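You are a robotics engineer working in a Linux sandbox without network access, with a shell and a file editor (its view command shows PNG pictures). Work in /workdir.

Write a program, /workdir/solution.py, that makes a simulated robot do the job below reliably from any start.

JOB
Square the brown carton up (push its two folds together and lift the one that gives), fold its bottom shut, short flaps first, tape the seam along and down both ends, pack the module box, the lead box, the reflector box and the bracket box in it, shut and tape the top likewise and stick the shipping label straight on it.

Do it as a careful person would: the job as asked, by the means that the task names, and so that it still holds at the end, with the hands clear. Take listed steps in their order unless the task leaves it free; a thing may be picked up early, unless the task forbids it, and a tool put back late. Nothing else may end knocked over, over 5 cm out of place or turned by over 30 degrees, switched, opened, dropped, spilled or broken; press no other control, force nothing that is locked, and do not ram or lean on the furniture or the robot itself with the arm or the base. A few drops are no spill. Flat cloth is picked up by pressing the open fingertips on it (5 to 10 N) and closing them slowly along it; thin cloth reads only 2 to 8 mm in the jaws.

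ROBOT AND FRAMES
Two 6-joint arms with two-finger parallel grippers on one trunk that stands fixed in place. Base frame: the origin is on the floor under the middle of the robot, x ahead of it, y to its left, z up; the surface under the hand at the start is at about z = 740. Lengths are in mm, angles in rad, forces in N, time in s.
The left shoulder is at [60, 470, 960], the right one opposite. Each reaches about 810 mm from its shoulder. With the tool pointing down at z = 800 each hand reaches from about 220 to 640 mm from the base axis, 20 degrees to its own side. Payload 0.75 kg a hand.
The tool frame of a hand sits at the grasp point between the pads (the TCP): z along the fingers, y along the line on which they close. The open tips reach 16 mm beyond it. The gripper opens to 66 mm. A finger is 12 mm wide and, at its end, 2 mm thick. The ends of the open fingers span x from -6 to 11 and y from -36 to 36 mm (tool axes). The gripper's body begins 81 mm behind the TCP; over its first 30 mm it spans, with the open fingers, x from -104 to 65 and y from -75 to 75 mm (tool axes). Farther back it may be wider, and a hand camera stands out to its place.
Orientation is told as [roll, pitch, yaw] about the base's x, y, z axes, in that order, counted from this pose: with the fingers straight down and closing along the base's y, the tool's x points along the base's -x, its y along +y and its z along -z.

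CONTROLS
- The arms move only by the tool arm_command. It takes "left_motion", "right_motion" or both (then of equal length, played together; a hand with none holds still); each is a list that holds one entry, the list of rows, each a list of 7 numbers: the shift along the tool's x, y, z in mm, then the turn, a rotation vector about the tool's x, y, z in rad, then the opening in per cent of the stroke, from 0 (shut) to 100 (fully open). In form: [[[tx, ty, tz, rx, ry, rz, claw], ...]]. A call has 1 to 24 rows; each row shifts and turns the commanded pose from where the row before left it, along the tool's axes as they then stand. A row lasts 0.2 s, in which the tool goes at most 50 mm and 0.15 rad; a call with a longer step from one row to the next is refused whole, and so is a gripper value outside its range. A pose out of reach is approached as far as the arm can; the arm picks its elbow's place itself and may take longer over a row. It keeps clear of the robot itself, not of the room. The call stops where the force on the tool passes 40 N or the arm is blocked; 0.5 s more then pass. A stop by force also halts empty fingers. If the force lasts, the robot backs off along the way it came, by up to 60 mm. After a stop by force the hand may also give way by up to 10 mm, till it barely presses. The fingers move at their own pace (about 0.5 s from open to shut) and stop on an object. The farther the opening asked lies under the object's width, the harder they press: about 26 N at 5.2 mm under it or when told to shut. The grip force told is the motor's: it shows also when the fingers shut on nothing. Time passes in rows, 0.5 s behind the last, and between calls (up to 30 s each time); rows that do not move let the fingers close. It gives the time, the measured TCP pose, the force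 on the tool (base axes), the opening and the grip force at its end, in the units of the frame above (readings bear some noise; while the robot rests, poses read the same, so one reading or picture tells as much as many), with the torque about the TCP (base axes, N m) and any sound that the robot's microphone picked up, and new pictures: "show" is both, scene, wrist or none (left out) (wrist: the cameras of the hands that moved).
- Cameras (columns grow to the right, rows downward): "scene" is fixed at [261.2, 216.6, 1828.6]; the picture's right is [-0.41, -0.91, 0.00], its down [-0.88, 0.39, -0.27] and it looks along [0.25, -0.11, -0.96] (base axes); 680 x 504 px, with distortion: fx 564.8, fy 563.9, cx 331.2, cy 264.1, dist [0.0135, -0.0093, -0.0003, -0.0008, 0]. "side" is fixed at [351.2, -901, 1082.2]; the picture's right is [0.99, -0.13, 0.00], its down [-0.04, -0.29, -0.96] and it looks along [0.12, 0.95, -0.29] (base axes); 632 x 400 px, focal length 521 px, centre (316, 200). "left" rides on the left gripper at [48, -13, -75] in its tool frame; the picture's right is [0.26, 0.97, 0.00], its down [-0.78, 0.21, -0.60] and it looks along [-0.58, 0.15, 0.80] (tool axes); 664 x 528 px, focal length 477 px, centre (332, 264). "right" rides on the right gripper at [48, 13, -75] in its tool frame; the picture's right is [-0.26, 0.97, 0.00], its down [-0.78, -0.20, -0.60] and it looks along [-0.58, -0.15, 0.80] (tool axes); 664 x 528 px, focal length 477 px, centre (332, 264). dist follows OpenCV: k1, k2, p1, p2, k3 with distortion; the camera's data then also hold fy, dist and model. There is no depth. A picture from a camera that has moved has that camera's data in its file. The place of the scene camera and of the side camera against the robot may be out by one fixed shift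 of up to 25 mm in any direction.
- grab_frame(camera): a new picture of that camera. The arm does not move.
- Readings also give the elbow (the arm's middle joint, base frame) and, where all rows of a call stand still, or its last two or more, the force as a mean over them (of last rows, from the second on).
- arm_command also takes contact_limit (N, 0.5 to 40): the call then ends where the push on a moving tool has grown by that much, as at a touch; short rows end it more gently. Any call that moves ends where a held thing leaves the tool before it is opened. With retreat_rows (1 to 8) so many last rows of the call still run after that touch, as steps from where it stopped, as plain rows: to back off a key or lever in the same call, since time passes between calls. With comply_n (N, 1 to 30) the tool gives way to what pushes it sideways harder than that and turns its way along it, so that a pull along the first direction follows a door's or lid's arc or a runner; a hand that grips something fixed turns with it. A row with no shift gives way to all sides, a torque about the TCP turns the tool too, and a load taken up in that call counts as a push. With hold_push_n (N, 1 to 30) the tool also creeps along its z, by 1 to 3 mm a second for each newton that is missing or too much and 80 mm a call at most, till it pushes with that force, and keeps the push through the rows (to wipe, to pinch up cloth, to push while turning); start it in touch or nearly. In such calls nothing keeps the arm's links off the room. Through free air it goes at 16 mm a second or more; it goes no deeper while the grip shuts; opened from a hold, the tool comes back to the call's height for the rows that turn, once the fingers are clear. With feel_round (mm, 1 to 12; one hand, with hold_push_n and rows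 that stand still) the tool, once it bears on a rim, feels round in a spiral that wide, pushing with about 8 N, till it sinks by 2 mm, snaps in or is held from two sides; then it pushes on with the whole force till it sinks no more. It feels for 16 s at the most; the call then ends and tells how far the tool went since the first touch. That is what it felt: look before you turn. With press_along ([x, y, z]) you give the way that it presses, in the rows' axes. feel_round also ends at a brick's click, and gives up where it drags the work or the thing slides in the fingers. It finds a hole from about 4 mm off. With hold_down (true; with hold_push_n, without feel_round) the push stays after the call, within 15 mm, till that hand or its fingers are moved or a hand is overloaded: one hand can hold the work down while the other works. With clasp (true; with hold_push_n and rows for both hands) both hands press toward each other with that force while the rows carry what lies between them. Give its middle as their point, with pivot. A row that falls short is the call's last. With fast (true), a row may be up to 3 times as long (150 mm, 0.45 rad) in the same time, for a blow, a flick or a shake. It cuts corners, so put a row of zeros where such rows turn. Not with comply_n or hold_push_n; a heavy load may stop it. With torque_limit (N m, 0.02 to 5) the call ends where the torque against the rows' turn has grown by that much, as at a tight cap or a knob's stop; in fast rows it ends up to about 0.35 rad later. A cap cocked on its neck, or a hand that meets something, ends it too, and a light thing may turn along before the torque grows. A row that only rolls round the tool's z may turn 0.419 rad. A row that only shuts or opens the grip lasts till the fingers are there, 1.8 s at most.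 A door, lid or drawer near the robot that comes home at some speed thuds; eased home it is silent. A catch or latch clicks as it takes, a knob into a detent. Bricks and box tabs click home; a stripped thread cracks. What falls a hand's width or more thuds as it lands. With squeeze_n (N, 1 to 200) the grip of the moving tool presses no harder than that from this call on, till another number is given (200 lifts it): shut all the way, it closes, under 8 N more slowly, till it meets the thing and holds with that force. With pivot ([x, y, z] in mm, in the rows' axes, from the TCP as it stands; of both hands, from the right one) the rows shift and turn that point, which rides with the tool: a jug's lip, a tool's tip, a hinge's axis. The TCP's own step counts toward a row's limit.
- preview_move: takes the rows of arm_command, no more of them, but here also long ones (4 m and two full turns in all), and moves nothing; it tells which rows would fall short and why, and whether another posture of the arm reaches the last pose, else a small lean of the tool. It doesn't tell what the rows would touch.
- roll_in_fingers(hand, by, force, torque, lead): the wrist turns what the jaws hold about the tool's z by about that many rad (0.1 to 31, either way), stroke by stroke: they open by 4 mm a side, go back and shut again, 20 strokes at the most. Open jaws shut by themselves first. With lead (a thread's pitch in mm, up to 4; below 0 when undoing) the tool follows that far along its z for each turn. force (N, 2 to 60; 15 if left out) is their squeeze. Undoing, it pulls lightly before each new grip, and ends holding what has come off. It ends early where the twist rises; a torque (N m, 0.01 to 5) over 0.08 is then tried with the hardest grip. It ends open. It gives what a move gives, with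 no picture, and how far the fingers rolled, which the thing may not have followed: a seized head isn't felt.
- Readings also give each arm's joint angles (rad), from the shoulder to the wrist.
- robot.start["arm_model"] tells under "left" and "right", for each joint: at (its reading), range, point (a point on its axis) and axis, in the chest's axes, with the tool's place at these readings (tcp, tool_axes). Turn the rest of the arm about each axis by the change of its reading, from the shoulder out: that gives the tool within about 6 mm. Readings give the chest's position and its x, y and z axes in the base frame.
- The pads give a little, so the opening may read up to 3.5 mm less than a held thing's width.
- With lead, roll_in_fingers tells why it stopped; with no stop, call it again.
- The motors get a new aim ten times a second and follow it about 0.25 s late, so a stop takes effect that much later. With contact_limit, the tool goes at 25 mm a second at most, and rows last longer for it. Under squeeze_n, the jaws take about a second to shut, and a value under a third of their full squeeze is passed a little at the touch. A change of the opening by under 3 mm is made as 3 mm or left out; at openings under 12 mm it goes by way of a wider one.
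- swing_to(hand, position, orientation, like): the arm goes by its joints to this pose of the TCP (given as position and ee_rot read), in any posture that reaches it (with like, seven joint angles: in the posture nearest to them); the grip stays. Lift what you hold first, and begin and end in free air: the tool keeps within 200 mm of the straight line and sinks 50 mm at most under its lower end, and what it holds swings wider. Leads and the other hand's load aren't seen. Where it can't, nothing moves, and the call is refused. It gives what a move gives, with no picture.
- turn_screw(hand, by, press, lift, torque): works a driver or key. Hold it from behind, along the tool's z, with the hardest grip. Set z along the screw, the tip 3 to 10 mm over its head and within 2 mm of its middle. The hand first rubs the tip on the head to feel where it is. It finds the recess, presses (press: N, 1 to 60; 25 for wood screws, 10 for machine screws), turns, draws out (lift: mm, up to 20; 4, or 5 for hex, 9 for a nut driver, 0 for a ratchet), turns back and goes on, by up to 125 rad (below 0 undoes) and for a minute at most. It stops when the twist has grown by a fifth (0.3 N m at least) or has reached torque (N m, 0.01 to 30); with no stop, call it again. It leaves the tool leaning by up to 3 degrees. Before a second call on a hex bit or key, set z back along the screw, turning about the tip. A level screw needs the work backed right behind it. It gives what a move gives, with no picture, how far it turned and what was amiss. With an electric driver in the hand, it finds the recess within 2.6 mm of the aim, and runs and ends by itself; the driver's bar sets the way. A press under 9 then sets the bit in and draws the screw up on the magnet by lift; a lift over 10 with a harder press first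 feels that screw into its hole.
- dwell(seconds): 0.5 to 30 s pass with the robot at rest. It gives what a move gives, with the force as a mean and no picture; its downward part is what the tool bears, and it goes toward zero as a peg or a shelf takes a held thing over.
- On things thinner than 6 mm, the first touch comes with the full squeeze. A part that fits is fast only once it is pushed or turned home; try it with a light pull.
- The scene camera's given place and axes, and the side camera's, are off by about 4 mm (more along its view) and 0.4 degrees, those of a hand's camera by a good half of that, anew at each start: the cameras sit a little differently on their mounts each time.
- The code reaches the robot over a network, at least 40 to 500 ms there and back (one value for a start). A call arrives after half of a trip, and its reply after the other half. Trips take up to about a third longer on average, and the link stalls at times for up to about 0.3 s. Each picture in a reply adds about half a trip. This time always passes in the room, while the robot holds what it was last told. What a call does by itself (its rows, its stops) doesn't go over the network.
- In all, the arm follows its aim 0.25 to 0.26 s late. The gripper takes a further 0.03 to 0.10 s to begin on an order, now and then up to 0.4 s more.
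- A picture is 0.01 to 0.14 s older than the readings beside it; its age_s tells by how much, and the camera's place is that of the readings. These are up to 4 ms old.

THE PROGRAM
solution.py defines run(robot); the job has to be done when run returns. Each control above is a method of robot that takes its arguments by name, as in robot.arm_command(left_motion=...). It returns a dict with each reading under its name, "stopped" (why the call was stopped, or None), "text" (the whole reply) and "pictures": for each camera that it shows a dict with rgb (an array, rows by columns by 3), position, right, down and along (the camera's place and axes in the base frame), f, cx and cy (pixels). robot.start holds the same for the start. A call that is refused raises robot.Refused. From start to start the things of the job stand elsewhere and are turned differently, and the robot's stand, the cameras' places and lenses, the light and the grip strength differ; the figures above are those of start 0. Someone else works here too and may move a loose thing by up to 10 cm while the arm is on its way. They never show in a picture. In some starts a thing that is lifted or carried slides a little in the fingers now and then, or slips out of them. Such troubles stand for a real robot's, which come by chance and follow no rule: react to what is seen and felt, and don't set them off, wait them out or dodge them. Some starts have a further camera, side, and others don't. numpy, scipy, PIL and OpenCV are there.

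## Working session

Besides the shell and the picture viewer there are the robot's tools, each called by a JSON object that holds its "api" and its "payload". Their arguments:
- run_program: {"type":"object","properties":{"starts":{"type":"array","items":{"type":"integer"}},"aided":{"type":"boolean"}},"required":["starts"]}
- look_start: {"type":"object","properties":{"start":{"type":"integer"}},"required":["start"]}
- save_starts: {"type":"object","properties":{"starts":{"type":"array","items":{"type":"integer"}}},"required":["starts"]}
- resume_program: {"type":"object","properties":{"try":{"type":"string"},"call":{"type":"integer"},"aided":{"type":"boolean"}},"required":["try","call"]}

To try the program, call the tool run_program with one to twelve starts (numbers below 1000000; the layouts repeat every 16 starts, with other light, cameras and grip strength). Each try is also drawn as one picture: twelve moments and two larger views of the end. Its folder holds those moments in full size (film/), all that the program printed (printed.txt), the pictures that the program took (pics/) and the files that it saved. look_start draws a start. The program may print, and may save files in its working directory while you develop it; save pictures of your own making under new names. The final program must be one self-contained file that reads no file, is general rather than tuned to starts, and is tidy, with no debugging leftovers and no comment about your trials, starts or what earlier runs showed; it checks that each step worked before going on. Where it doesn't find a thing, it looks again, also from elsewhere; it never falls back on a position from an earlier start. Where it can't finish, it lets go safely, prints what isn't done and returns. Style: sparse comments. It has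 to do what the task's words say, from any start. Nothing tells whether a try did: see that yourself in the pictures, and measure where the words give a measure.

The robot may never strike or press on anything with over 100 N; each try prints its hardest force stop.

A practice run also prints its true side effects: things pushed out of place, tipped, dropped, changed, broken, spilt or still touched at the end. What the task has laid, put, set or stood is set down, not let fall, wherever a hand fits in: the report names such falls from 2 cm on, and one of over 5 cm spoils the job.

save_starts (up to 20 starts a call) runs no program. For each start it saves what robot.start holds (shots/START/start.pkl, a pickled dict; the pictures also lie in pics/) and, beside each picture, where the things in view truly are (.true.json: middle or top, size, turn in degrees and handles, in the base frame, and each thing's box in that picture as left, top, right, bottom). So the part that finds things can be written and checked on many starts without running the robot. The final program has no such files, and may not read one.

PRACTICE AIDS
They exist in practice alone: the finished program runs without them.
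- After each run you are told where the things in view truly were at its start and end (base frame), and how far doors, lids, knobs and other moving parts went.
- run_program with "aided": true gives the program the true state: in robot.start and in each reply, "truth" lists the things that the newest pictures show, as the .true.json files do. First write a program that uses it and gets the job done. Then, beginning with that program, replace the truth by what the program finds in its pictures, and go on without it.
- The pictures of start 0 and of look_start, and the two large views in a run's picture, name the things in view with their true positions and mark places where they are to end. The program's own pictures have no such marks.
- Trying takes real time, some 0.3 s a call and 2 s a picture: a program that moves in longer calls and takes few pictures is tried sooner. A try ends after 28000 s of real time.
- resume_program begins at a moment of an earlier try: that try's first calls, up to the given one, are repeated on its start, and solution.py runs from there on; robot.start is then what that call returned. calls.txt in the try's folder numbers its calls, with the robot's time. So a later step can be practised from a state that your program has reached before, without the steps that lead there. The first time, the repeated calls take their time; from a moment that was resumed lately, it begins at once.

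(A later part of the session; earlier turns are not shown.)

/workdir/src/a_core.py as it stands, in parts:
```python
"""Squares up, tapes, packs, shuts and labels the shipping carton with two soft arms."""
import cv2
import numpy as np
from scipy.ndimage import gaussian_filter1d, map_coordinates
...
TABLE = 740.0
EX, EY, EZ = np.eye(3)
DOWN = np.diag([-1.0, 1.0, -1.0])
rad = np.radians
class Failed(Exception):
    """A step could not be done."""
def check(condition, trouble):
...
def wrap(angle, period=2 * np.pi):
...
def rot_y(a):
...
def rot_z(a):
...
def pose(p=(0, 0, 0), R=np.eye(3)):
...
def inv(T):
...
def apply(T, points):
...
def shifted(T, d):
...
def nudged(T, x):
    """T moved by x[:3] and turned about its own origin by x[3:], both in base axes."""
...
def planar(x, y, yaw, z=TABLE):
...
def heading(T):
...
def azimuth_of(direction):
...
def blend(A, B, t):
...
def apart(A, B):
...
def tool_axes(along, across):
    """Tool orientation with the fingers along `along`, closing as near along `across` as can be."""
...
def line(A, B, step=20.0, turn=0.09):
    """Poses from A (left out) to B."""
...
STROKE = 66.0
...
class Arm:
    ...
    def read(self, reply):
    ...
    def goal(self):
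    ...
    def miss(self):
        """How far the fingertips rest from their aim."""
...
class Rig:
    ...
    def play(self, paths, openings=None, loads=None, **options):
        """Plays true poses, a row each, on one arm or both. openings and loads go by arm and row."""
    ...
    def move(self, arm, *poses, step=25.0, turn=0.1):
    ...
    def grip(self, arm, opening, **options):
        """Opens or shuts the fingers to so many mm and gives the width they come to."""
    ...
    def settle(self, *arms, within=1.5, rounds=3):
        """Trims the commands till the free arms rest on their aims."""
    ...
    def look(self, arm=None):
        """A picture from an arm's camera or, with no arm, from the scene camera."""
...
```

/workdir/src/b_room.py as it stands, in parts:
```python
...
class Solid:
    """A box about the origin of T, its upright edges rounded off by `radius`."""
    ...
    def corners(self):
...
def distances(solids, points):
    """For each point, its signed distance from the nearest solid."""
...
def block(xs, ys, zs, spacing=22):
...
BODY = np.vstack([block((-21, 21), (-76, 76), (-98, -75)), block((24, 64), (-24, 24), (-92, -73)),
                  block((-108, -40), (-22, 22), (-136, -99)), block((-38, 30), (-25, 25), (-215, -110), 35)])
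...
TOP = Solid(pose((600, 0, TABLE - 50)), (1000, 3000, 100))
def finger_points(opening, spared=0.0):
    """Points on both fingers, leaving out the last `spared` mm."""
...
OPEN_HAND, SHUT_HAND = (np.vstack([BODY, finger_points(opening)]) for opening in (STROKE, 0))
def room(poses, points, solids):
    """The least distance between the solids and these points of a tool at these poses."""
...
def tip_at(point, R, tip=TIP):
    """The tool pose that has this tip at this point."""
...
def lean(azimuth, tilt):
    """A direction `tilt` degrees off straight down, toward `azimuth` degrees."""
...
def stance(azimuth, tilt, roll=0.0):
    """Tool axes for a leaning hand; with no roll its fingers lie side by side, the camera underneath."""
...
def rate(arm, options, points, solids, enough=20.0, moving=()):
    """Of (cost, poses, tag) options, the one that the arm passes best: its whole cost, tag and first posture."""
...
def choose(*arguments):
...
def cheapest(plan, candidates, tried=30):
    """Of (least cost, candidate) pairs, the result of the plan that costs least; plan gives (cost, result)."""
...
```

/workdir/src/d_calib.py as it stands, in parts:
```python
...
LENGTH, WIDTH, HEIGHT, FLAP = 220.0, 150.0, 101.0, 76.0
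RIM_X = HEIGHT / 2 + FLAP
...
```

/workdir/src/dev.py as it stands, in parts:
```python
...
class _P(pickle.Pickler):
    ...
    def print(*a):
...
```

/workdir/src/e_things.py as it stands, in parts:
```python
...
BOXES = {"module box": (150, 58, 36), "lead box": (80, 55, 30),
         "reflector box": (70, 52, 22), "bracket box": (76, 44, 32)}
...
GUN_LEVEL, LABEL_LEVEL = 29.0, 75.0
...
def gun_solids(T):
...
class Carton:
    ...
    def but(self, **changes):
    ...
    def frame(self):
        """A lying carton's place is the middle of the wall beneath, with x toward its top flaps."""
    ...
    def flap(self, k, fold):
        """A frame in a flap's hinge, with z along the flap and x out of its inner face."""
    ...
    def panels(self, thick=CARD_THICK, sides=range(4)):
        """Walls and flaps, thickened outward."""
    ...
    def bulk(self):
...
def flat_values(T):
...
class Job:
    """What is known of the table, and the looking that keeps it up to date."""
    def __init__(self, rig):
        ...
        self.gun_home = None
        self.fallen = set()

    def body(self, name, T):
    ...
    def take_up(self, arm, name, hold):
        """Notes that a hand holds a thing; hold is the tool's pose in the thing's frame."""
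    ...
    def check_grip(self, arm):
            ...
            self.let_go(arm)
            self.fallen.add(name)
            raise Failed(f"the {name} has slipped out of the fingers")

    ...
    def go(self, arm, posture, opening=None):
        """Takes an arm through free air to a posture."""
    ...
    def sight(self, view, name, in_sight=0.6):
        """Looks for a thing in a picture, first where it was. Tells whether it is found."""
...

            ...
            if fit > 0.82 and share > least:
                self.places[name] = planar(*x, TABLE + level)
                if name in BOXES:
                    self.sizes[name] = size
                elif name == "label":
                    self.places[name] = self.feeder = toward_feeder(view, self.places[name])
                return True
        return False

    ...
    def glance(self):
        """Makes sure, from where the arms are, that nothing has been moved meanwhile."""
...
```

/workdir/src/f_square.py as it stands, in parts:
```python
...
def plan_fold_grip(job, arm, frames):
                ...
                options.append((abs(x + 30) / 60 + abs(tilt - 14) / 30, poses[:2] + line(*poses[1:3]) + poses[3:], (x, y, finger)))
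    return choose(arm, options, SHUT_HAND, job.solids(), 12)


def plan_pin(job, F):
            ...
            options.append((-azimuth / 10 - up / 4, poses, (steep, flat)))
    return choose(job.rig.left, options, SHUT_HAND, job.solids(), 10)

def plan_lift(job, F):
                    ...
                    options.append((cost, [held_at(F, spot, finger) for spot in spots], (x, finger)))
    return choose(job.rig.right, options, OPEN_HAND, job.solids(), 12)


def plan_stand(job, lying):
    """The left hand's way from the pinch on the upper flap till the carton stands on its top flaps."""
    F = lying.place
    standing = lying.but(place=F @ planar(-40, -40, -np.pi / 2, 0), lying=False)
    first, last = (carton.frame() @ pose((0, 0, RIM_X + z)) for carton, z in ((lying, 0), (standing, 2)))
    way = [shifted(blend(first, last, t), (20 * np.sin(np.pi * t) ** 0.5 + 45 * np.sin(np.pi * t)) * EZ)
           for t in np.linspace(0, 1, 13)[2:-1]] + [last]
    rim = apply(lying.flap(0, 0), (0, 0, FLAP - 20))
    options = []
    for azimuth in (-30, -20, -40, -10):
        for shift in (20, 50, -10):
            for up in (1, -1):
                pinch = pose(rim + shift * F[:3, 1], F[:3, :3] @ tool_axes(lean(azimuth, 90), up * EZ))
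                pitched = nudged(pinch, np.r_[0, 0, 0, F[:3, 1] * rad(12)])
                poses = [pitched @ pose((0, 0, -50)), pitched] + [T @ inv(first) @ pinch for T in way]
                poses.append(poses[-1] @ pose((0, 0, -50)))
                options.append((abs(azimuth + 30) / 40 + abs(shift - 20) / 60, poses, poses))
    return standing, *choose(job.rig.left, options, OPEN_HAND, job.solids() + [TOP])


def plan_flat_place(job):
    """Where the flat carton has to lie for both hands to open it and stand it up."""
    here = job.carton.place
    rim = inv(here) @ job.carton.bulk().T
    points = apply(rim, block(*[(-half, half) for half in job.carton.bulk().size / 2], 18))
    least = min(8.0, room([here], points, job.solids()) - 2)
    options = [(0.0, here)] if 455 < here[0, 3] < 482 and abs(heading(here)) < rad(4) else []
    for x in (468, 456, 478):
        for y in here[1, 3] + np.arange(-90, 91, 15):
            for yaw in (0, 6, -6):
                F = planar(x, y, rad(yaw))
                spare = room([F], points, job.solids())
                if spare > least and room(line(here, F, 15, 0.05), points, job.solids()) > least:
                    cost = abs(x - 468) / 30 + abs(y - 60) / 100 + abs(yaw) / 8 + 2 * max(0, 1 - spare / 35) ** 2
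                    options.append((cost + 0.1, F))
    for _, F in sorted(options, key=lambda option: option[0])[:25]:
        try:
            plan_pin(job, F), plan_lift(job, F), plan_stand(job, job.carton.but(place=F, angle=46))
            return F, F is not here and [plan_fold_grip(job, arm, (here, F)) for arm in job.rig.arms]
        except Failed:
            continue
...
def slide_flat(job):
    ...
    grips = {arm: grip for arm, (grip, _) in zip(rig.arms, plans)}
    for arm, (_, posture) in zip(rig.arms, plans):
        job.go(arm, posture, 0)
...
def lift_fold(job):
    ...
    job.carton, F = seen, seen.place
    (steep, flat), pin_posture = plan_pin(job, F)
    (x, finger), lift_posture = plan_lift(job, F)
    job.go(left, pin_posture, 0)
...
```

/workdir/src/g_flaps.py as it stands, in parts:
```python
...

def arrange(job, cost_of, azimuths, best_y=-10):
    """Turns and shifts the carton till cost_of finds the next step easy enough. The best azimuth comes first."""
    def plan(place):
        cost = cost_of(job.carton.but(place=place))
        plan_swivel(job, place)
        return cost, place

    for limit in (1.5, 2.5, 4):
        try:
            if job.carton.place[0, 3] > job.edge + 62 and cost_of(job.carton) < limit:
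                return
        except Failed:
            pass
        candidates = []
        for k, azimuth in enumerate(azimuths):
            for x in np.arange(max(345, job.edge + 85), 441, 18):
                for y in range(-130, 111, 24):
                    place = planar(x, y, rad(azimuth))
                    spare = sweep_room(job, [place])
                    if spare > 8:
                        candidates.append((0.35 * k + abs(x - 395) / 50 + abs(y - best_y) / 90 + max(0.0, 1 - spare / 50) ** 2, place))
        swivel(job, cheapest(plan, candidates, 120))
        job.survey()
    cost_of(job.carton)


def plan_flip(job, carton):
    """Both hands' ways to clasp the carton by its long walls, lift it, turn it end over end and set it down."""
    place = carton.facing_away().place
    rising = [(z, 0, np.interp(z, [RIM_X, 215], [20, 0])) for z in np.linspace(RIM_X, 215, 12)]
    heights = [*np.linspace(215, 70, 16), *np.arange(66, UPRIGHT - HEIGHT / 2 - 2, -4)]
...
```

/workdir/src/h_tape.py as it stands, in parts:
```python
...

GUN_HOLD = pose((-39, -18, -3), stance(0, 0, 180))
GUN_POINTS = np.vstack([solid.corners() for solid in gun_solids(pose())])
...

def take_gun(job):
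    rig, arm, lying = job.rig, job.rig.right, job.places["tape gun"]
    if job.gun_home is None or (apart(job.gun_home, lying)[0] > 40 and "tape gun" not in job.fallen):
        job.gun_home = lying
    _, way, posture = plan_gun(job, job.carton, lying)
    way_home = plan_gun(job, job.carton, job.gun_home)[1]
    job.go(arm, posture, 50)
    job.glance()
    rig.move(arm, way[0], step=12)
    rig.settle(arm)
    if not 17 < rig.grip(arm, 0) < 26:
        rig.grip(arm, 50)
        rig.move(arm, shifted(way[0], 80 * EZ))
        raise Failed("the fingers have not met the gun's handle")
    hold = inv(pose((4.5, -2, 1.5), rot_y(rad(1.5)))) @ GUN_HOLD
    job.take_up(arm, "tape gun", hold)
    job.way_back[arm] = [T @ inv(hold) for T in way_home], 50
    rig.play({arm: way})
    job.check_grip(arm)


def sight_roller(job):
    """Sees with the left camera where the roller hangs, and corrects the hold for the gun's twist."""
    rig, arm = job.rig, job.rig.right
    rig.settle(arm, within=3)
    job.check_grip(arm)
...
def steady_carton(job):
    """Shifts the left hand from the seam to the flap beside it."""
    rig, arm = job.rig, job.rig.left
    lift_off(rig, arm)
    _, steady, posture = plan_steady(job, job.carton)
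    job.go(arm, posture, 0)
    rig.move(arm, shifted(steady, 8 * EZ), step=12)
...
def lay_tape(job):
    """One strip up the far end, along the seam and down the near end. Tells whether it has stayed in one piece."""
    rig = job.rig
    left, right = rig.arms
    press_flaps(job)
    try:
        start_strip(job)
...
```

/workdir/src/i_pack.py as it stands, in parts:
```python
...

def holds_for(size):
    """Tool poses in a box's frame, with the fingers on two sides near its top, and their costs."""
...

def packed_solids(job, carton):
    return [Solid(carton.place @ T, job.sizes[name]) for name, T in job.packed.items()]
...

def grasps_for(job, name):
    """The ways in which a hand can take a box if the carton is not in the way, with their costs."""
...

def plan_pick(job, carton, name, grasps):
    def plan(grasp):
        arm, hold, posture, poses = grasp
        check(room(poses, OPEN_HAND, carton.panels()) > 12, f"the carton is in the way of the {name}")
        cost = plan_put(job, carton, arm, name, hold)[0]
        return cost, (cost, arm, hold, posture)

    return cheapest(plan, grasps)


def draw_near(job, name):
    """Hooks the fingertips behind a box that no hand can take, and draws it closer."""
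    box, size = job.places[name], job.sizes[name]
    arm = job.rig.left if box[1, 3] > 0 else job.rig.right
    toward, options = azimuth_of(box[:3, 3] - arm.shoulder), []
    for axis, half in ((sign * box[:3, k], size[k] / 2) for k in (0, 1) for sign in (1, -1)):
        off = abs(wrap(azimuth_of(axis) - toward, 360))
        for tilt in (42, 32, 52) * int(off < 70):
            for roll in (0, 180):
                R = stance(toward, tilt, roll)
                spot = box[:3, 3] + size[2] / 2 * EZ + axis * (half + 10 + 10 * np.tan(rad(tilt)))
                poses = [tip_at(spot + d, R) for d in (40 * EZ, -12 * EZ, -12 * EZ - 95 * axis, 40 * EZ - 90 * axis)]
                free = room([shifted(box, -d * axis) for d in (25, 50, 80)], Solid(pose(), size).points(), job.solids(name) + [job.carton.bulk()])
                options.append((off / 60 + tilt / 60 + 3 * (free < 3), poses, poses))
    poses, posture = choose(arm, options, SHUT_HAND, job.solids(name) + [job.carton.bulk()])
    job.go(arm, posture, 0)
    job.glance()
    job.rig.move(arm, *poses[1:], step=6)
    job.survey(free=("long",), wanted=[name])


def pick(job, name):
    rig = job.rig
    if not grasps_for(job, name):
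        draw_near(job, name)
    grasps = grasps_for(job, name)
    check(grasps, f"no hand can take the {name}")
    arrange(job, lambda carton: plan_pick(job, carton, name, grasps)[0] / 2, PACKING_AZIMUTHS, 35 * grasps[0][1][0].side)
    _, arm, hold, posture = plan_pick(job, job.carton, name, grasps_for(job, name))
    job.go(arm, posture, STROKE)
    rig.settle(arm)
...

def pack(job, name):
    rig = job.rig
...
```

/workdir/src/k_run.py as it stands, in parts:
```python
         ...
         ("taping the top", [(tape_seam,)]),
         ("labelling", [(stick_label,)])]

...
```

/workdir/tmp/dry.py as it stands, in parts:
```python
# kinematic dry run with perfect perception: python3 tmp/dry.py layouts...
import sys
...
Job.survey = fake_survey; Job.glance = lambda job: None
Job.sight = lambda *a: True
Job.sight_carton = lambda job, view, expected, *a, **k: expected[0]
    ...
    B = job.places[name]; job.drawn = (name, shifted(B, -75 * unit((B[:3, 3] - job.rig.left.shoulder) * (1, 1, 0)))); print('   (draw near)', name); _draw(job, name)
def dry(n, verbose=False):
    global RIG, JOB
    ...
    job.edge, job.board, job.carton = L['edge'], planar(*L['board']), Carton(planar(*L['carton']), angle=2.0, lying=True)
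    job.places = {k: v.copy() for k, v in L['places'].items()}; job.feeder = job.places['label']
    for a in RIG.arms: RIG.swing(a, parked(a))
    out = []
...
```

{"api": "run_program", "payload": {"starts": [6,7,10,11,15]}}

```text
start 6: the program ran to its end; ended at 80 s after 57 calls; force stops 0; side effects: none; picture: runs/092_start6/film.png
truly, at the start (base frame, mm): brown carton middle [312.0, 40.0, 742.0], turned -87.0 degrees; module box middle [263.0, 326.0, 758.0], turned -69.0 degrees; brown carton inside top [267.0, 38.0, 818.0], turned -87.0 degrees; lead box middle [422.0, 255.0, 755.0], turned 1.0 degrees; reflector box middle [386.0, 406.0, 751.0], turned -109.0 degrees; bracket box middle [359.0, -483.0, 756.0], turned 117.0 degrees; shipping label middle [520.0, 287.0, 815.0], turned -82.0 degrees; brown carton back wall middle [320.0, -110.0, 751.0], turned to 178.0 degrees (shut 90.0, open 0.0); brown carton back top flap middle [409.0, -105.0, 751.0], turned to 0.0 degrees (shut 90.0, open 0.0); brown carton front top flap middle [401.0, 45.0, 742.0], turned to 0.0 degrees (shut 90.0, open 0.0); brown carton left wall middle [310.0, 75.0, 748.0], turned to 2.0 degrees (shut 90.0, open 0.0); brown carton left top flap middle [395.0, 80.0, 748.0], turned to 0.0 degrees (shut 90.0, open 0.0); brown carton back bottom flap middle [232.0, -115.0, 751.0], turned to 0.0 degrees (shut 90.0, open 0.0); brown carton front bottom flap middle [223.0, 35.0, 742.0], turned to 0.0 degrees (shut 90.0, open 0.0); brown carton left bottom flap middle [225.0, 70.0, 748.0], turned to 0.0 degrees (shut 90.0, open 0.0); label feeder middle [546.0, 290.0, 777.0], turned -82.0 degrees
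truly, at the end (base frame, mm): brown carton middle [312.0, 40.0, 742.0], turned -87.0 degrees; module box middle [263.0, 326.0, 758.0], turned -69.0 degrees; brown carton inside top [267.0, 38.0, 818.0], turned -87.0 degrees; lead box middle [422.0, 255.0, 755.0], turned 1.0 degrees; reflector box middle [386.0, 406.0, 751.0], turned -109.0 degrees; bracket box middle [359.0, -483.0, 756.0], turned 117.0 degrees; shipping label middle [520.0, 287.0, 815.0], turned -82.0 degrees; sensor housing middle [375.0, 900.0, 751.0], turned -80.0 degrees
truly, parts that move: brown carton back wall turns from 90 (shut) to 0 (open) degrees: 178 at the start, 178 to 178 on the way, 178 at the end; brown carton back top flap turns from 90 (shut) to 0 (open) degrees: 0 at the start, 0 to 0 on the way, 0 at the end; brown carton front top flap turns from 90 (shut) to 0 (open) degrees: 0 at the start, 0 to 0 on the way, 0 at the end; brown carton left wall turns from 90 (shut) to 0 (open) degrees: 2 at the start, 2 to 2 on the way, 2 at the end; brown carton left top flap turns from 90 (shut) to 0 (open) degrees: 0 at the start, 0 to 0 on the way, 0 at the end; brown carton back bottom flap turns from 90 (shut) to 0 (open) degrees: 0 at the start, 0 to 0 on the way, 0 at the end; brown carton front bottom flap turns from 90 (shut) to 0 (open) degrees: 0 at the start, 0 to 0 on the way, 0 at the end; brown carton left bottom flap turns from 90 (shut) to 0 (open) degrees: 0 at the start, 0 to 0 on the way, 0 at the end
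== ck_00_calibrate: call 55 t 77 cpu 4
  survey [57] [310.  39.] az 4 lying th 2 short 0 long 0 tape gun [ 436.7 -322.    -0.1] label [519.  283.6   7.4] module box [263.8 325.5 -69.8] lead box [422.9 255.    2.4] reflector box [ 387.1  402.8 -109.4] bracket box [ 356.7 -482.4  -63.1]
== ck_01_take_stock: call 57 t 77 cpu 5
GUN [ 436.7 -322.    -0.1]

start 7: the program ran to its end; ended at 89 s after 57 calls; force stops 0; side effects: none; picture: runs/092_start7/film.png
truly, at the start (base frame, mm): module box middle [347.0, 305.0, 758.0], turned -90.0 degrees; brown carton inside top [347.0, -2.0, 818.0], turned -75.0 degrees; lead box middle [455.0, 212.0, 755.0], turned -175.0 degrees; reflector box middle [412.0, 448.0, 751.0], turned 27.0 degrees; bracket box middle [306.0, -480.0, 756.0], turned -87.0 degrees; shipping label middle [574.0, 325.0, 815.0], turned -119.0 degrees; label feeder middle [596.0, 312.0, 777.0], turned -119.0 degrees; brown carton front bottom flap middle [304.0, -14.0, 742.0], turned to 0.0 degrees (shut 90.0, open 0.0); brown carton back bottom flap middle [344.0, -158.0, 751.0], turned to 0.0 degrees (shut 90.0, open 0.0); brown carton left bottom flap middle [298.0, 21.0, 748.0], turned to 0.0 degrees (shut 90.0, open 0.0); brown carton left top flap middle [462.0, 66.0, 748.0], turned to 0.0 degrees (shut 90.0, open 0.0); brown carton right bottom flap middle [357.0, -191.0, 744.0], turned to -0.0 degrees (shut 90.0, open 0.0); brown carton back wall middle [429.0, -135.0, 751.0], turned to 178.0 degrees (shut 90.0, open 0.0); brown carton left wall middle [380.0, 44.0, 748.0], turned to 2.0 degrees (shut 90.0, open 0.0); brown carton front top flap middle [475.0, 33.0, 742.0], turned to 0.0 degrees (shut 90.0, open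 0.0); brown carton back top flap middle [515.0, -111.0, 751.0], turned to 0.0 degrees (shut 90.0, open 0.0)
truly, at the end (base frame, mm): module box middle [347.0, 305.0, 758.0], turned -90.0 degrees; brown carton inside top [347.0, -2.0, 818.0], turned -75.0 degrees; lead box middle [455.0, 212.0, 755.0], turned -175.0 degrees; reflector box middle [412.0, 448.0, 751.0], turned 27.0 degrees; bracket box middle [306.0, -480.0, 756.0], turned -87.0 degrees; shipping label middle [574.0, 325.0, 815.0], turned -119.0 degrees
truly, parts that move: brown carton front bottom flap turns from 90 (shut) to 0 (open) degrees: 0 at the start, 0 to 0 on the way, 0 at the end; brown carton back bottom flap turns from 90 (shut) to 0 (open) degrees: 0 at the start, 0 to 0 on the way, 0 at the end; brown carton left bottom flap turns from 90 (shut) to 0 (open) degrees: 0 at the start, 0 to 0 on the way, 0 at the end; brown carton left top flap turns from 90 (shut) to 0 (open) degrees: 0 at the start, 0 to 0 on the way, 0 at the end; brown carton right bottom flap turns from 90 (shut) to 0 (open) degrees: -0 at the start, -0 to -0 on the way, -0 at the end; brown carton back wall turns from 90 (shut) to 0 (open) degrees: 178 at the start, 178 to 178 on the way, 178 at the end; brown carton left wall turns from 90 (shut) to 0 (open) degrees: 2 at the start, 2 to 2 on the way, 2 at the end; brown carton front top flap turns from 90 (shut) to 0 (open) degrees: 0 at the start, 0 to 0 on the way, 0 at the end
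== ck_00_calibrate: call 55 t 86 cpu 4
  survey [57] [390.   6.] az 15 lying th 2 short 0 long 0 tape gun [ 485.  -304.2   -8.9] label [574.8 319.4 -29.3] module box [349.9 301.1 -90.7] lead box [456.  207.2   4.8] reflector box [414.2 444.   27.4] bracket box [ 304.8 -482.   -86.6]
== ck_01_take_stock: call 57 t 86 cpu 5
GUN [ 485.  -304.2   -8.9]

start 10: the program ran to its end; ended at 83 s after 57 calls; force stops 0; side effects: none; picture: runs/092_start10/film.png
truly, at the start (base frame, mm): brown carton middle [440.0, -4.0, 742.0], turned -77.0 degrees; module box middle [535.0, 323.0, 758.0], turned 170.0 degrees; brown carton inside top [397.0, -14.0, 818.0], turned -77.0 degrees; lead box middle [294.0, 340.0, 755.0], turned 82.0 degrees; reflector box middle [410.0, 229.0, 751.0], turned -180.0 degrees; bracket box middle [412.0, -549.0, 756.0], turned 47.0 degrees; shipping label middle [583.0, 154.0, 815.0], turned -86.0 degrees; brown carton back bottom flap middle [387.0, -170.0, 751.0], turned to 0.0 degrees (shut 90.0, open 0.0); brown carton front bottom flap middle [353.0, -24.0, 742.0], turned to 0.0 degrees (shut 90.0, open 0.0); brown carton right bottom flap middle [399.0, -204.0, 744.0], turned to -0.0 degrees (shut 90.0, open 0.0); brown carton left bottom flap middle [349.0, 11.0, 748.0], turned to 0.0 degrees (shut 90.0, open 0.0); brown carton back wall middle [474.0, -151.0, 751.0], turned to 178.0 degrees (shut 90.0, open 0.0); brown carton right wall middle [481.0, -185.0, 744.0], turned to 2.0 degrees (shut 90.0, open 0.0); brown carton left wall middle [432.0, 30.0, 748.0], turned to 2.0 degrees (shut 90.0, open 0.0); brown carton back top flap middle [560.0, -131.0, 751.0], turned to 0.0 degrees (shut 90.0, open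 0.0); brown carton front top flap middle [527.0, 15.0, 742.0], turned to 0.0 degrees (shut 90.0, open 0.0)
truly, at the end (base frame, mm): brown carton middle [440.0, -4.0, 742.0], turned -77.0 degrees; module box middle [535.0, 323.0, 758.0], turned 170.0 degrees; brown carton inside top [397.0, -14.0, 818.0], turned -77.0 degrees; lead box middle [294.0, 340.0, 755.0], turned 82.0 degrees; reflector box middle [410.0, 229.0, 751.0], turned -180.0 degrees; bracket box middle [412.0, -549.0, 756.0], turned 47.0 degrees; shipping label middle [583.0, 154.0, 815.0], turned -86.0 degrees; sensor housing middle [425.0, 800.0, 751.0], turned -80.0 degrees; sensor housing middle [365.0, 875.0, 751.0], turned -96.0 degrees
truly, parts that move: brown carton back bottom flap turns from 90 (shut) to 0 (open) degrees: 0 at the start, 0 to 0 on the way, 0 at the end; brown carton front bottom flap turns from 90 (shut) to 0 (open) degrees: 0 at the start, 0 to 0 on the way, 0 at the end; brown carton right bottom flap turns from 90 (shut) to 0 (open) degrees: -0 at the start, -0 to -0 on the way, -0 at the end; brown carton left bottom flap turns from 90 (shut) to 0 (open) degrees: 0 at the start, 0 to 0 on the way, 0 at the end; brown carton back wall turns from 90 (shut) to 0 (open) degrees: 178 at the start, 178 to 178 on the way, 178 at the end; brown carton right wall turns from 90 (shut) to 0 (open) degrees: 2 at the start, 2 to 2 on the way, 2 at the end; brown carton left wall turns from 90 (shut) to 0 (open) degrees: 2 at the start, 2 to 2 on the way, 2 at the end; brown carton back top flap turns from 90 (shut) to 0 (open) degrees: 0 at the start, 0 to 0 on the way, 0 at the end
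== ck_00_calibrate: call 55 t 81 cpu 4
  survey [57] [438.  -8.] az 13 lying th 2 short 0 long 0 tape gun [ 411.4 -387.6   -3.4] label [581.2 148.8   3.8] module box [535.7 317.2  -9.8] lead box [295.3 335.7 -98.7] reflector box [410.  224.    0.3] bracket box [ 407.1 -552.2   47. ]
== ck_01_take_stock: call 57 t 81 cpu 5
GUN [ 411.4 -387.6   -3.4]

start 11: the program ran to its end; ended at 75 s after 57 calls; force stops 0; side effects: none; picture: runs/092_start11/film.png
truly, at the start (base frame, mm): brown carton middle [425.0, 55.0, 742.0], turned -90.0 degrees; module box middle [315.0, 315.0, 758.0], turned -88.0 degrees; brown carton inside top [380.0, 55.0, 818.0], turned -90.0 degrees; lead box middle [408.0, 321.0, 755.0], turned 24.0 degrees; reflector box middle [430.0, 435.0, 751.0], turned -18.0 degrees; bracket box middle [387.0, -498.0, 756.0], turned 164.0 degrees; shipping label middle [555.0, 270.0, 815.0], turned -90.0 degrees; brown carton left bottom flap middle [340.0, 90.0, 748.0], turned to 0.0 degrees (shut 90.0, open 0.0); brown carton back bottom flap middle [336.0, -95.0, 751.0], turned to 0.0 degrees (shut 90.0, open 0.0); label feeder middle [581.0, 270.0, 777.0], turned -90.0 degrees; brown carton left wall middle [425.0, 90.0, 748.0], turned to 2.0 degrees (shut 90.0, open 0.0); brown carton right bottom flap middle [340.0, -130.0, 744.0], turned to -0.0 degrees (shut 90.0, open 0.0); brown carton front bottom flap middle [336.0, 55.0, 742.0], turned to 0.0 degrees (shut 90.0, open 0.0); brown carton back wall middle [425.0, -95.0, 751.0], turned to 178.0 degrees (shut 90.0, open 0.0); brown carton left top flap middle [510.0, 90.0, 748.0], turned to 0.0 degrees (shut 90.0, open 0.0); brown carton right wall middle [425.0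, -130.0, 744.0], turned to 2.0 degrees (shut 90.0, open 0.0)
truly, at the end (base frame, mm): module box middle [315.0, 315.0, 758.0], turned -88.0 degrees; brown carton inside top [380.0, 55.0, 818.0], turned -90.0 degrees; lead box middle [408.0, 321.0, 755.0], turned 24.0 degrees; reflector box middle [430.0, 435.0, 751.0], turned -18.0 degrees; bracket box middle [387.0, -498.0, 756.0], turned 164.0 degrees; shipping label middle [555.0, 270.0, 815.0], turned -90.0 degrees
truly, parts that move: brown carton left bottom flap turns from 90 (shut) to 0 (open) degrees: 0 at the start, 0 to 0 on the way, 0 at the end; brown carton back bottom flap turns from 90 (shut) to 0 (open) degrees: 0 at the start, 0 to 0 on the way, 0 at the end; brown carton left wall turns from 90 (shut) to 0 (open) degrees: 2 at the start, 2 to 2 on the way, 2 at the end; brown carton right bottom flap turns from 90 (shut) to 0 (open) degrees: -0 at the start, -0 to -0 on the way, -0 at the end; brown carton front bottom flap turns from 90 (shut) to 0 (open) degrees: 0 at the start, 0 to 0 on the way, 0 at the end; brown carton back wall turns from 90 (shut) to 0 (open) degrees: 178 at the start, 178 to 178 on the way, 178 at the end; brown carton left top flap turns from 90 (shut) to 0 (open) degrees: 0 at the start, 0 to 0 on the way, 0 at the end; brown carton right wall turns from 90 (shut) to 0 (open) degrees: 2 at the start, 2 to 2 on the way, 2 at the end
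== ck_00_calibrate: call 55 t 72 cpu 4
  survey [57] [423.  57.] az 0 lying th 2 short 0 long 0 tape gun [ 452.6 -305.    -0.6] label [552.7 271.4  -0. ] module box [315.5 316.6 -87.8] lead box [406.7 322.5  25.1] reflector box [428.8 437.1 -17.9] bracket box [ 385.9 -496.3  -18.9]
== ck_01_take_stock: call 57 t 72 cpu 5
GUN [ 452.6 -305.    -0.6]

start 15: the program ran to its end; ended at 73 s after 57 calls; force stops 0; side effects: none; picture: runs/092_start15/film.png
truly, at the start (base frame, mm): brown carton middle [449.0, 54.0, 742.0], turned -92.0 degrees; module box middle [278.0, 418.0, 758.0], turned -91.0 degrees; brown carton inside top [404.0, 56.0, 818.0], turned -92.0 degrees; lead box middle [460.0, 279.0, 755.0], turned -127.0 degrees; reflector box middle [390.0, 435.0, 751.0], turned -119.0 degrees; bracket box middle [369.0, -460.0, 756.0], turned -141.0 degrees; shipping label middle [600.0, 267.0, 815.0], turned -97.0 degrees; label feeder middle [626.0, 264.0, 777.0], turned -97.0 degrees; brown carton back bottom flap middle [354.0, -92.0, 751.0], turned to 0.0 degrees (shut 90.0, open 0.0); brown carton right bottom flap middle [356.0, -128.0, 744.0], turned to -0.0 degrees (shut 90.0, open 0.0); brown carton front bottom flap middle [360.0, 57.0, 742.0], turned to 0.0 degrees (shut 90.0, open 0.0); brown carton back wall middle [443.0, -96.0, 751.0], turned to 178.0 degrees (shut 90.0, open 0.0); brown carton left wall middle [450.0, 89.0, 748.0], turned to 2.0 degrees (shut 90.0, open 0.0); brown carton left bottom flap middle [365.0, 92.0, 748.0], turned to 0.0 degrees (shut 90.0, open 0.0); brown carton left top flap middle [535.0, 86.0, 748.0], turned to 0.0 degrees (shut 90.0, open 0.0); brown carton back top flap middle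 [531.0, -99.0, 751.0], turned to 0.0 degrees (shut 90.0, open 0.0)
truly, at the end (base frame, mm): brown carton middle [449.0, 54.0, 742.0], turned -92.0 degrees; module box middle [278.0, 418.0, 758.0], turned -91.0 degrees; brown carton inside top [404.0, 56.0, 818.0], turned -92.0 degrees; lead box middle [460.0, 279.0, 755.0], turned -127.0 degrees; reflector box middle [390.0, 435.0, 751.0], turned -119.0 degrees; bracket box middle [369.0, -460.0, 756.0], turned -141.0 degrees; shipping label middle [600.0, 267.0, 815.0], turned -97.0 degrees
truly, parts that move: brown carton back bottom flap turns from 90 (shut) to 0 (open) degrees: 0 at the start, 0 to 0 on the way, 0 at the end; brown carton right bottom flap turns from 90 (shut) to 0 (open) degrees: -0 at the start, -0 to -0 on the way, -0 at the end; brown carton front bottom flap turns from 90 (shut) to 0 (open) degrees: 0 at the start, 0 to 0 on the way, 0 at the end; brown carton back wall turns from 90 (shut) to 0 (open) degrees: 178 at the start, 178 to 178 on the way, 178 at the end; brown carton left wall turns from 90 (shut) to 0 (open) degrees: 2 at the start, 2 to 2 on the way, 2 at the end; brown carton left bottom flap turns from 90 (shut) to 0 (open) degrees: 0 at the start, 0 to 0 on the way, 0 at the end; brown carton left top flap turns from 90 (shut) to 0 (open) degrees: 0 at the start, 0 to 0 on the way, 0 at the end; brown carton back top flap turns from 90 (shut) to 0 (open) degrees: 0 at the start, 0 to 0 on the way, 0 at the end
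== ck_00_calibrate: call 55 t 71 cpu 4
  survey [57] [440.  56.] az -2 lying th 2 short 0 long 0 tape gun [ 443.  -297.3  -10.4] label [589.2 269.2  -6.3] module box [267.6 416.8 -90.4] lead box [ 450.2  279.7 -126.7] reflector box [378.7 434.2  62.1] bracket box [ 365.8 -458.2   40.1]
== ck_01_take_stock: call 57 t 71 cpu 5
GUN [ 443.  -297.3  -10.4]
```

```bash
cd /workdir; python3 - <<'E'
exec(open('/workdir/tmp/lib.py').read())
TR = pickle.load(open('/workdir/tmp/layouts.pkl', 'rb'))
for n,(x,y,a) in {6:(438,-321,0),7:(484,-300,-9),10:(413,-384,-3.4),11:(454,-308,0),15:(451,-299,-10.4)}.items(): TR[n]['places']['tape gun']=planar(x,y,rad(a),TABLE+GUN_LEVEL)
pickle.dump(TR,open('/workdir/tmp/layouts.pkl','wb'))
E
cp -r src old/src_1600
python3 - <<'E'
def sub(path, *pairs):
    s=open(path).read()
    for a,b in zip(pairs[::2],pairs[1::2]):
        assert s.count(a)==1,(path,s.count(a),a)
        s=s.replace(a,b)
    open(path,'w').write(s)
def between(path,a,b,new):
    s=open(path).read(); i=s.index(a); j=s.index(b,i) if b else len(s)
    open(path,'w').write(s[:i]+new+s[j:])
open('/workdir/tmp/ed.py','w').write('''def sub(path, *pairs):
    path='/workdir/'+path; s=open(path).read()
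    for a,b in zip(pairs[::2],pairs[1::2]):
        assert s.count(a)==1,(path,s.count(a),a)
        s=s.replace(a,b)
    open(path,'w').write(s)
def between(path,a,b,new):
    path='/workdir/'+path; s=open(path).read(); i=s.index(a); j=s.index(b,i) if b else len(s)
    open(path,'w').write(s[:i]+new+s[j:])
''')
f='src/f_square.py'
sub(f,'return choose(arm, options, SHUT_HAND, job.solids(), 12)','return rate(arm, options, SHUT_HAND, job.solids(), 14)',
 'return choose(job.rig.left, options, SHUT_HAND, job.solids(), 10)','return rate(job.rig.left, options, SHUT_HAND, job.solids(), 10)',
 'return choose(job.rig.right, options, OPEN_HAND, job.solids(), 12)','return rate(job.rig.right, options, OPEN_HAND, job.solids(), 14)',
 '(steep, flat), pin_posture = plan_pin','_, (steep, flat), pin_posture = plan_pin','(x, finger), lift_posture = plan_lift','_, (x, finger), lift_posture = plan_lift')
between(f,'def plan_stand','    for arm, (_, posture) in zip(rig.arms, plans):','''def plan_stand(job, lying):
    """A hand's way from the pinch on the upper flap till the carton stands on its top flaps."""
    F = lying.place
    standing = lying.but(place=F @ planar(-40, -40, -np.pi / 2, 0), lying=False)
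    first, last = (carton.frame() @ pose((0, 0, RIM_X + z)) for carton, z in ((lying, 0), (standing, 2)))
    way = [shifted(blend(first, last, t), (20 * np.sin(np.pi * t) ** 0.5 + 45 * np.sin(np.pi * t)) * EZ)
           for t in np.linspace(0, 1, 13)[2:-1]] + [last]
    rim = apply(lying.flap(0, 0), (0, 0, FLAP - 20))
    check(room([pose()], standing.bulk().points(), job.solids()) > 5, "there is no room to stand the carton up")

    def plan(arm):
        options = []
        for azimuth in (30, 20, 40, 10):
            for shift in (20, 50, -10):
                for up in (1, -1):
                    pinch = pose(rim + arm.side * shift * F[:3, 1], F[:3, :3] @ tool_axes(lean(-arm.side * azimuth, 90), up * EZ))
                    pitched = nudged(pinch, np.r_[0, 0, 0, F[:3, 1] * rad(12)])
                    poses = [pitched @ pose((0, 0, -50)), pitched] + [T @ inv(first) @ pinch for T in way]
                    poses.append(poses[-1] @ pose((0, 0, -50)))
                    options.append((abs(azimuth - 30) / 40 + abs(shift - 20) / 60, poses, poses))
        cost, poses, posture = rate(arm, options, OPEN_HAND, job.solids() + [TOP])
        return cost, (cost, arm, standing, poses, posture)

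    return cheapest(plan, [(0, job.rig.left), (0.3, job.rig.right)])


def plan_flat_place(job):
    """Where the flat carton has to lie for both hands to open it and stand it up."""
    here = job.carton.place
    rim = inv(here) @ job.carton.bulk().T
    points = apply(rim, block(*[(-half, half) for half in job.carton.bulk().size / 2], 18))
    least = min(8.0, room([here], points, job.solids()) - 2)
    candidates = [(0.0, here)] if 455 < here[0, 3] < 490 and abs(heading(here)) < rad(8) else []
    for x in (468, 456, 478):
        for y in here[1, 3] + np.arange(-90, 91, 15):
            for yaw in (0, 6, -6):
                F = planar(x, y, rad(yaw))
                spare = room([F], points, job.solids())
                if spare > least and room(line(here, F, 15, 0.05), points, job.solids()) > least:
                    candidates.append((0.3 + abs(x - 468) / 30 + abs(y - 60) / 200 + abs(yaw) / 10 + 2 * max(0, 1 - spare / 30) ** 2, F))

    def plan(F):
        cost = plan_pin(job, F)[0] + plan_lift(job, F)[0] + plan_stand(job, job.carton.but(place=F, angle=46))[0] / 2
        grips = [plan_fold_grip(job, arm, (here, F)) for arm in job.rig.arms if F is not here]
        cost += sum(grip[0] for grip in grips) / 2
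        return cost, (cost, F, [grip[1:] for grip in grips])

    return cheapest(plan, candidates)


def slide_flat(job):
    """Takes the flat carton between the fingertips by its two folds and slides it to where it is opened."""
    rig = job.rig
    _, target, plans = with_room(job, plan_flat_place, 2.0)
    if not plans:
        return
    here = job.carton.place
    grips = {arm: grip for arm, (grip, _) in zip(rig.arms, plans)}
''')
sub(f,'''    rig, arm = job.rig, job.rig.left
    if job.carton.lying:
        standing, poses, posture = plan_stand(job, job.carton)
''','''    rig = job.rig
    if job.carton.lying:
        _, arm, standing, poses, posture = with_room(job, lambda job: plan_stand(job, job.carton))
''')
open('src/e_zhandle.py','w').write('''

# ---------------------------------------------------------------- handling loose things

GUN_HOLD = pose((-39, -18, -3), stance(0, 0, 180))
GUN_POINTS = np.vstack([solid.corners() for solid in gun_solids(pose())])


def holds_for(size):
    """Tool poses in a box's frame, with the fingers on two sides near its top, and their costs."""
    found = []
    for turn in (0, 90, 180, 270):
        if size[1 - turn // 90 % 2] < STROKE - 5:
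            for pitch in (0, 15, -15, 30, -30, 42, -42):
                R = rot_z(rad(turn)) @ rot_y(rad(pitch)) @ DOWN
                found.append((abs(pitch) / 50, tip_at((0, 0, size[2] / 2 - min(15 + abs(pitch) / 10, size[2] - 7)), R)))
    return found


def width_in(size, hold):
    return np.abs(hold[:3, 1]) @ size


def reaching(T):
    return [T @ pose((0, 0, -70)), T, shifted(T, 50 * EZ)]


def grasps_for(job, name, solids=()):
    """The ways in which a hand can take a box, with their costs."""
    found = []
    for arm in job.rig.arms:
        for cost, hold in holds_for(job.sizes[name]):
            try:
                cost, _, posture = rate(arm, [(cost, reaching(job.places[name] @ hold), None)], OPEN_HAND,
                                        [*job.solids(name), TOP, *solids], 10)
                found.append((cost, (arm, hold, posture)))
            except Failed:
                continue
    return found


def take_box(job, name, arm, hold, posture):
    rig, before = job.rig, job.places[name]
    job.go(arm, posture, STROKE)
    rig.settle(arm)
    check(job.sight(rig.look(arm), name, 0.4) and apart(before, job.places[name])[0] < 15, f"the {name} was moved")
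    grasp = min((job.places[name] @ pose(R=rot_z(yaw)) @ hold for yaw in (0, np.pi)), key=lambda T: apart(T, arm.goal())[1])
    rig.move(arm, grasp @ pose((0, 0, -28)), step=12)
    rig.settle(arm, within=1.0)
    rig.move(arm, grasp, step=5)
    check(np.linalg.norm(arm.miss()) < 6, f"a finger has come down on the {name}")
    if abs(rig.grip(arm, 0) - width_in(job.sizes[name], hold) + 1) > 4:
        rig.grip(arm, STROKE)
        raise Failed(f"the fingers have not met the {name}")
    way = [grasp] + line(grasp, shifted(grasp, 50 * EZ), 8)
    job.take_up(arm, name, hold)
    job.way_back[arm] = [T @ inv(hold) for T in way], STROKE
    rig.play({arm: way})
    job.check_grip(arm)


def pinch_gun(job, posture):
    rig, arm = job.rig, job.rig.right
    grasp = job.places["tape gun"] @ GUN_HOLD
    job.go(arm, posture, 50)
    job.glance()
    rig.move(arm, grasp, step=12)
    rig.settle(arm)
    if not 17 < rig.grip(arm, 0) < 26:
        rig.grip(arm, 50)
        rig.move(arm, shifted(grasp, 80 * EZ))
        raise Failed("the fingers have not met the gun's handle")


def plan_slide(job, carton, target):
    """The right hand's posture to slide the gun over the table to this place."""
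    way, solids = line(job.places["tape gun"], target, 15), job.solids("tape gun") + [carton.bulk()]
    check(room(way, GUN_POINTS, solids) > min(8.0, room([job.places["tape gun"]], GUN_POINTS, solids) - 2), "the gun's way is barred")
    poses = [shifted(T @ GUN_HOLD, up * EZ) for T, up in ((way[0], 80), (way[0], 0), (target, 0), (target, 80))]
    return rate(job.rig.right, [(0, poses, None)], np.vstack([BODY, finger_points(50)]), solids, 10)


def slide_gun(job, target):
    rig, arm = job.rig, job.rig.right
    pinch_gun(job, plan_slide(job, job.carton, target)[2])
    job.places["tape gun"] = target
    rig.move(arm, target @ GUN_HOLD, step=6, turn=0.04)
    rig.grip(arm, 50)
    rig.move(arm, shifted(arm.goal(), 80 * EZ), step=12)


def plan_aside(job, name):
    """A place out of the way for a loose thing, and the work that takes it there."""
    here = job.places[name]
    if name == "tape gun":
        def plan(T):
            return plan_slide(job, job.carton, T)[0], (T, lambda: slide_gun(job, T))

        places = [planar(x, here[1, 3] - d, 0, here[2, 3]) for x in (470, 500, 440) for d in (90, 60, 30)]
        return cheapest(plan, [(abs(T[0, 3] - 470) / 100 + abs(T[1, 3] + 380) / 30, T) for T in places if T[1, 3] > -480])

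    carton = job.carton.bulk()
    solids, points = job.solids(name) + [carton], Solid(pose(), job.sizes[name]).points()
    _, (arm, hold, posture) = min(grasps_for(job, name, [carton]), key=lambda grasp: grasp[0], default=(0, [None] * 3))
    check(arm, f"no hand can take the {name}")

    def carry(T):
        take_box(job, name, arm, hold, posture)
        job.way_back[arm] = [T] + line(T, shifted(T, 50 * EZ), 8), STROKE
        job.put_back(arm)

    def plan(T):
        return rate(arm, [(0, reaching(T @ hold), None)], OPEN_HAND, solids + [TOP])[0], (T, lambda: carry(T))

    places = [planar(x, arm.side * y, heading(here) + rad(turn), here[2, 3]) for x in np.arange(max(300, job.edge + 20), 540, 30)
              for y in range(400, 601, 40) for turn in (0, 45, -45, 90)]
    spares = [min(room([T], points, solids), 2 * (apply(T, points)[:, 0].min() - job.edge), 45) for T in places]
    return cheapest(plan, [(abs(T[0, 3] - 400) / 200 + abs(abs(T[1, 3]) - 540) / 200 + apart(here, T)[1] / 4 + (45 - spare) / 10, T)
                           for T, spare in zip(places, spares) if spare > 20])


def with_room(job, plan, easy=np.inf):
    """Gives plan(job), whose first item is its cost. Where that fails or is not easy, loose things are first put aside."""
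    def trial(names):
        places, works = dict(job.places), []
        try:
            for name in names:
                job.places[name], work = plan_aside(job, name)
                works.append(work)
            found = plan(job)
            return max(found[0] - easy, 0.0), (found, names, works)
        finally:
            job.places = places

    near = sorted((name for name in job.loose if name != "label" and name in job.places),
                  key=lambda name: distances(job.body(name, job.places[name]), job.carton.bulk().points(40)).min())
    near = sorted(near[:4], key=lambda name: name == "tape gun")
    found, names, works = cheapest(trial, [(0.7 * n, names) for n in range(4) for names in combinations(near, n)])
    for name, work in zip(names, works):
        work()
    if names:
        job.survey(wanted=names)
    return plan(job) if names else found
''')
sub('src/a_core.py','import cv2\n','from itertools import combinations\n\nimport cv2\n')
f='src/h_tape.py'
between(f,'GUN_HOLD = ','END = ','')
between(f,'def take_gun','def sight_roller','''def take_gun(job):
    arm = job.rig.right
    _, way, posture = plan_gun(job, job.carton, job.places["tape gun"])
    pinch_gun(job, posture)
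    hold = inv(pose((4.5, -2, 1.5), rot_y(rad(1.5)))) @ GUN_HOLD
    job.take_up(arm, "tape gun", hold)
    job.way_back[arm] = [T @ inv(hold) for T in way], 50
    job.rig.play({arm: way})
    job.check_grip(arm)


def return_gun(job):
    """Slides the gun back to where it belongs if it has been moved from there."""
    def astray():
        job.survey(wanted=["tape gun"])
        distance, turn = apart(job.places["tape gun"], job.gun_home)
        return distance > 25 or turn > rad(14)

    if astray():
        arrange(job, lambda carton: plan_slide(job, carton, job.gun_home)[0], (-40, -20, -60, 0), 60)
        slide_gun(job, job.gun_home)
        check(not astray(), "the tape gun is not back in its place")


''')
f='src/i_pack.py'
between(f,'def holds_for','def packed_solids','')
between(f,'def grasps_for','def pack(','''def plan_pick(job, carton, name, grasps):
    def plan(grasp):
        arm, hold, _ = grasp
        check(room(reaching(job.places[name] @ hold), OPEN_HAND, carton.panels()) > 12, f"the carton is in the way of the {name}")
        cost = plan_put(job, carton, arm, name, hold)[0]
        return cost, (cost, grasp)

    return cheapest(plan, grasps)


def plan_draw(job, carton, arm, name):
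    """The fingertips' way to hook over the far edge of a box and draw it closer."""
    box, size, solids = job.places[name], job.sizes[name], job.solids(name) + [carton.bulk()]
    toward, options = azimuth_of(box[:3, 3] - arm.shoulder), []
    for axis, half in ((sign * box[:3, k], size[k] / 2) for k in (0, 1) for sign in (1, -1)):
        off = abs(wrap(azimuth_of(axis) - toward, 360))
        barred = room([shifted(box, -d * axis) for d in (25, 50, 80)], Solid(pose(), size).points(), solids) < 3
        for tilt in (42, 32, 52) * int(off < 70):
            for roll in (0, 180):
                R = stance(toward, tilt, roll)
                spot = box[:3, 3] + size[2] / 2 * EZ + axis * (half + 10 + 10 * np.tan(rad(tilt)))
                poses = [tip_at(spot + d, R) for d in (40 * EZ, -12 * EZ, -12 * EZ - 95 * axis, 40 * EZ - 90 * axis)]
                options.append((off / 60 + tilt / 60 + 3 * barred, poses, poses))
    return rate(arm, options, SHUT_HAND, solids)


def draw_near(job, name):
    arm = job.rig.left if job.places[name][1, 3] > 0 else job.rig.right
    arrange(job, lambda carton: plan_draw(job, carton, arm, name)[0] / 2, PACKING_AZIMUTHS, -70 * arm.side)
    _, poses, posture = plan_draw(job, job.carton, arm, name)
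    job.go(arm, posture, 0)
    job.glance()
    job.rig.move(arm, *poses[1:], step=6)
    job.survey(free=("long",), wanted=[name])


def pick(job, name):
    for _ in range(3):
        if not grasps_for(job, name):
            draw_near(job, name)
    grasps = grasps_for(job, name)
    check(grasps, f"no hand can take the {name}")
    arrange(job, lambda carton: plan_pick(job, carton, name, grasps)[0] / 2, PACKING_AZIMUTHS, 35 * grasps[0][1][0].side)
    _, grasp = plan_pick(job, job.carton, name, grasps_for(job, name))
    take_box(job, name, *grasp)
    return grasp[0]


''')
f='src/g_flaps.py'
between(f,'def arrange','def plan_flip','''def arrange(job, cost_of, azimuths, best_y=-10):
    """Turns and shifts the carton till cost_of finds the next step easy enough. The best azimuth comes first."""
    def plan(place):
        cost = cost_of(job.carton.but(place=place))
        plan_swivel(job, place)
        return cost, (cost, place)

    def search(job):
        candidates = []
        for k, azimuth in enumerate(azimuths):
            for x in np.arange(max(345, job.edge + 85), 441, 18):
                for y in range(-130, 111, 24):
                    place = planar(x, y, rad(azimuth))
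                    spare = sweep_room(job, [place])
                    if spare > 8:
                        candidates.append((0.35 * k + abs(x - 395) / 50 + abs(y - best_y) / 90 + max(0.0, 1 - spare / 50) ** 2, place))
        return cheapest(plan, candidates, 120)

    for limit in (1.5, 2.5, 4):
        try:
            if job.carton.place[0, 3] > job.edge + 62 and cost_of(job.carton) < limit:
                return
        except Failed:
            pass
        swivel(job, with_room(job, search)[1])
        job.survey()
    cost_of(job.carton)


''')
sub('src/k_run.py','("labelling", [(stick_label,)])]','("labelling", [(stick_label,)]),\n         ("putting the tape gun back", [(return_gun,)])]')
sub('src/e_things.py','''                self.places[name] = planar(*x, TABLE + level)
                if name in BOXES:
''','''                before, self.places[name] = self.places.get(name), planar(*x, TABLE + level)
                if name == "tape gun":
                    moved_by_others = before is not None and apart(before, self.places[name])[0] > 50
                    if self.gun_home is None or moved_by_others:
                        self.gun_home = self.places[name]
                elif name in BOXES:
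''','''                elif name == "label":
                    self.places[name] = self.feeder''','''                else:
                    self.places[name] = self.feeder''','            self.fallen.add(name)\n','','        self.fallen = set()\n','')
sub('tmp/dry.py',"job.feeder = job.places['label']\n","job.feeder = job.places['label']; job.gun_home = job.places['tape gun']\n",
"def dry(n,","""_slide, _take = slide_gun, take_box
def slide_gun(job, T): print('   (slide gun)', (flat_values(T) * (1, 1, 57.3)).round()); _slide(job, T)
_pb = Job.put_back
def put_back(job, arm):
    name = job.held[arm][0]; _pb(job, arm)
    if name != 'tape gun': print('   (aside)', name, (flat_values(job.places[name]) * (1, 1, 57.3)).round())
Job.put_back = put_back
def dry(n,""","Job.sight = lambda *a: True","Job.sight = lambda *a: True")
E
ls src; (python3 tmp/dry.py 0 3 4 5 > tmp/d1.txt 2>&1 &) ; time python3 tmp/dry.py 6 7 8 10 > tmp/d2.txt 2>&1; sleep 30; cat tmp/d1.txt tmp/d2.txt
```

```text
a_core.py
b_room.py
c_vision.py
d_calib.py
dev.py
e_things.py
e_zhandle.py
f_square.py
g_flaps.py
h_tape.py
i_pack.py
j_label.py
k_run.py
   (slide gun) [ 470. -335.    0.]
   (slide gun) [ 470. -245.   14.]
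0 ok 558 calls [387. -34.] az -28 103 th 90 short 88 long 90 {'mod': array([ 0., 44.]), 'lea': array([  0., -36.]), 'ref': array([  0., -30.]), 'bra': array([  0., -30.])}
   (slide gun) [ 470. -268.    0.]
   (draw near) bracket box
   (draw near) bracket box
   (aside) bracket box [ 390. -520.   10.]
   (slide gun) [ 490. -178.    4.]
3 ok 640 calls [399.  62.] az -40 103 th 90 short 88 long 90 {'mod': array([ 0., 44.]), 'lea': array([  0., -36.]), 'ref': array([  0., -30.]), 'bra': array([  0., -30.])}
6 ok 561 calls [381. -10.] az -28 103 th 90 short 88 long 90 {'mod': array([ 0., 44.]), 'lea': array([  0., -36.]), 'ref': array([  0., -30.]), 'bra': array([  0., -30.])}
   (aside) lead box [ 360.  560. -130.]
7 FAILED 4 make_square () the right hand finds no way to get there ['make_square:301', 'squeeze:285', 'choose:130', 'rate:125', 'check:22'] [432.  56.] az -84 177 th 57 short 0 long 0
8 FAILED 3 stand_up () the right hand cannot reach [ 394. -173. 1005.] ['stand_up:241', 'move:338', 'play:308'] [468. -60.] az -6 lying th 45 short 0 long 0
10 FAILED 2 open_flat () the gun's way is barred ['open_flat:224', 'slide_flat:132', 'with_room:138', 'cheapest:147', 'cheapest:140', 'trial:128', 'plan_aside:100', 'cheapest:147', 'cheapest:140', 'plan:97', 'plan_slide:78', 'check:22'] [440.  -4.] az 13 lying th 2 short 0 long 0
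real	0m25.844s
user	0m25.202s
sys	0m0.571s
```

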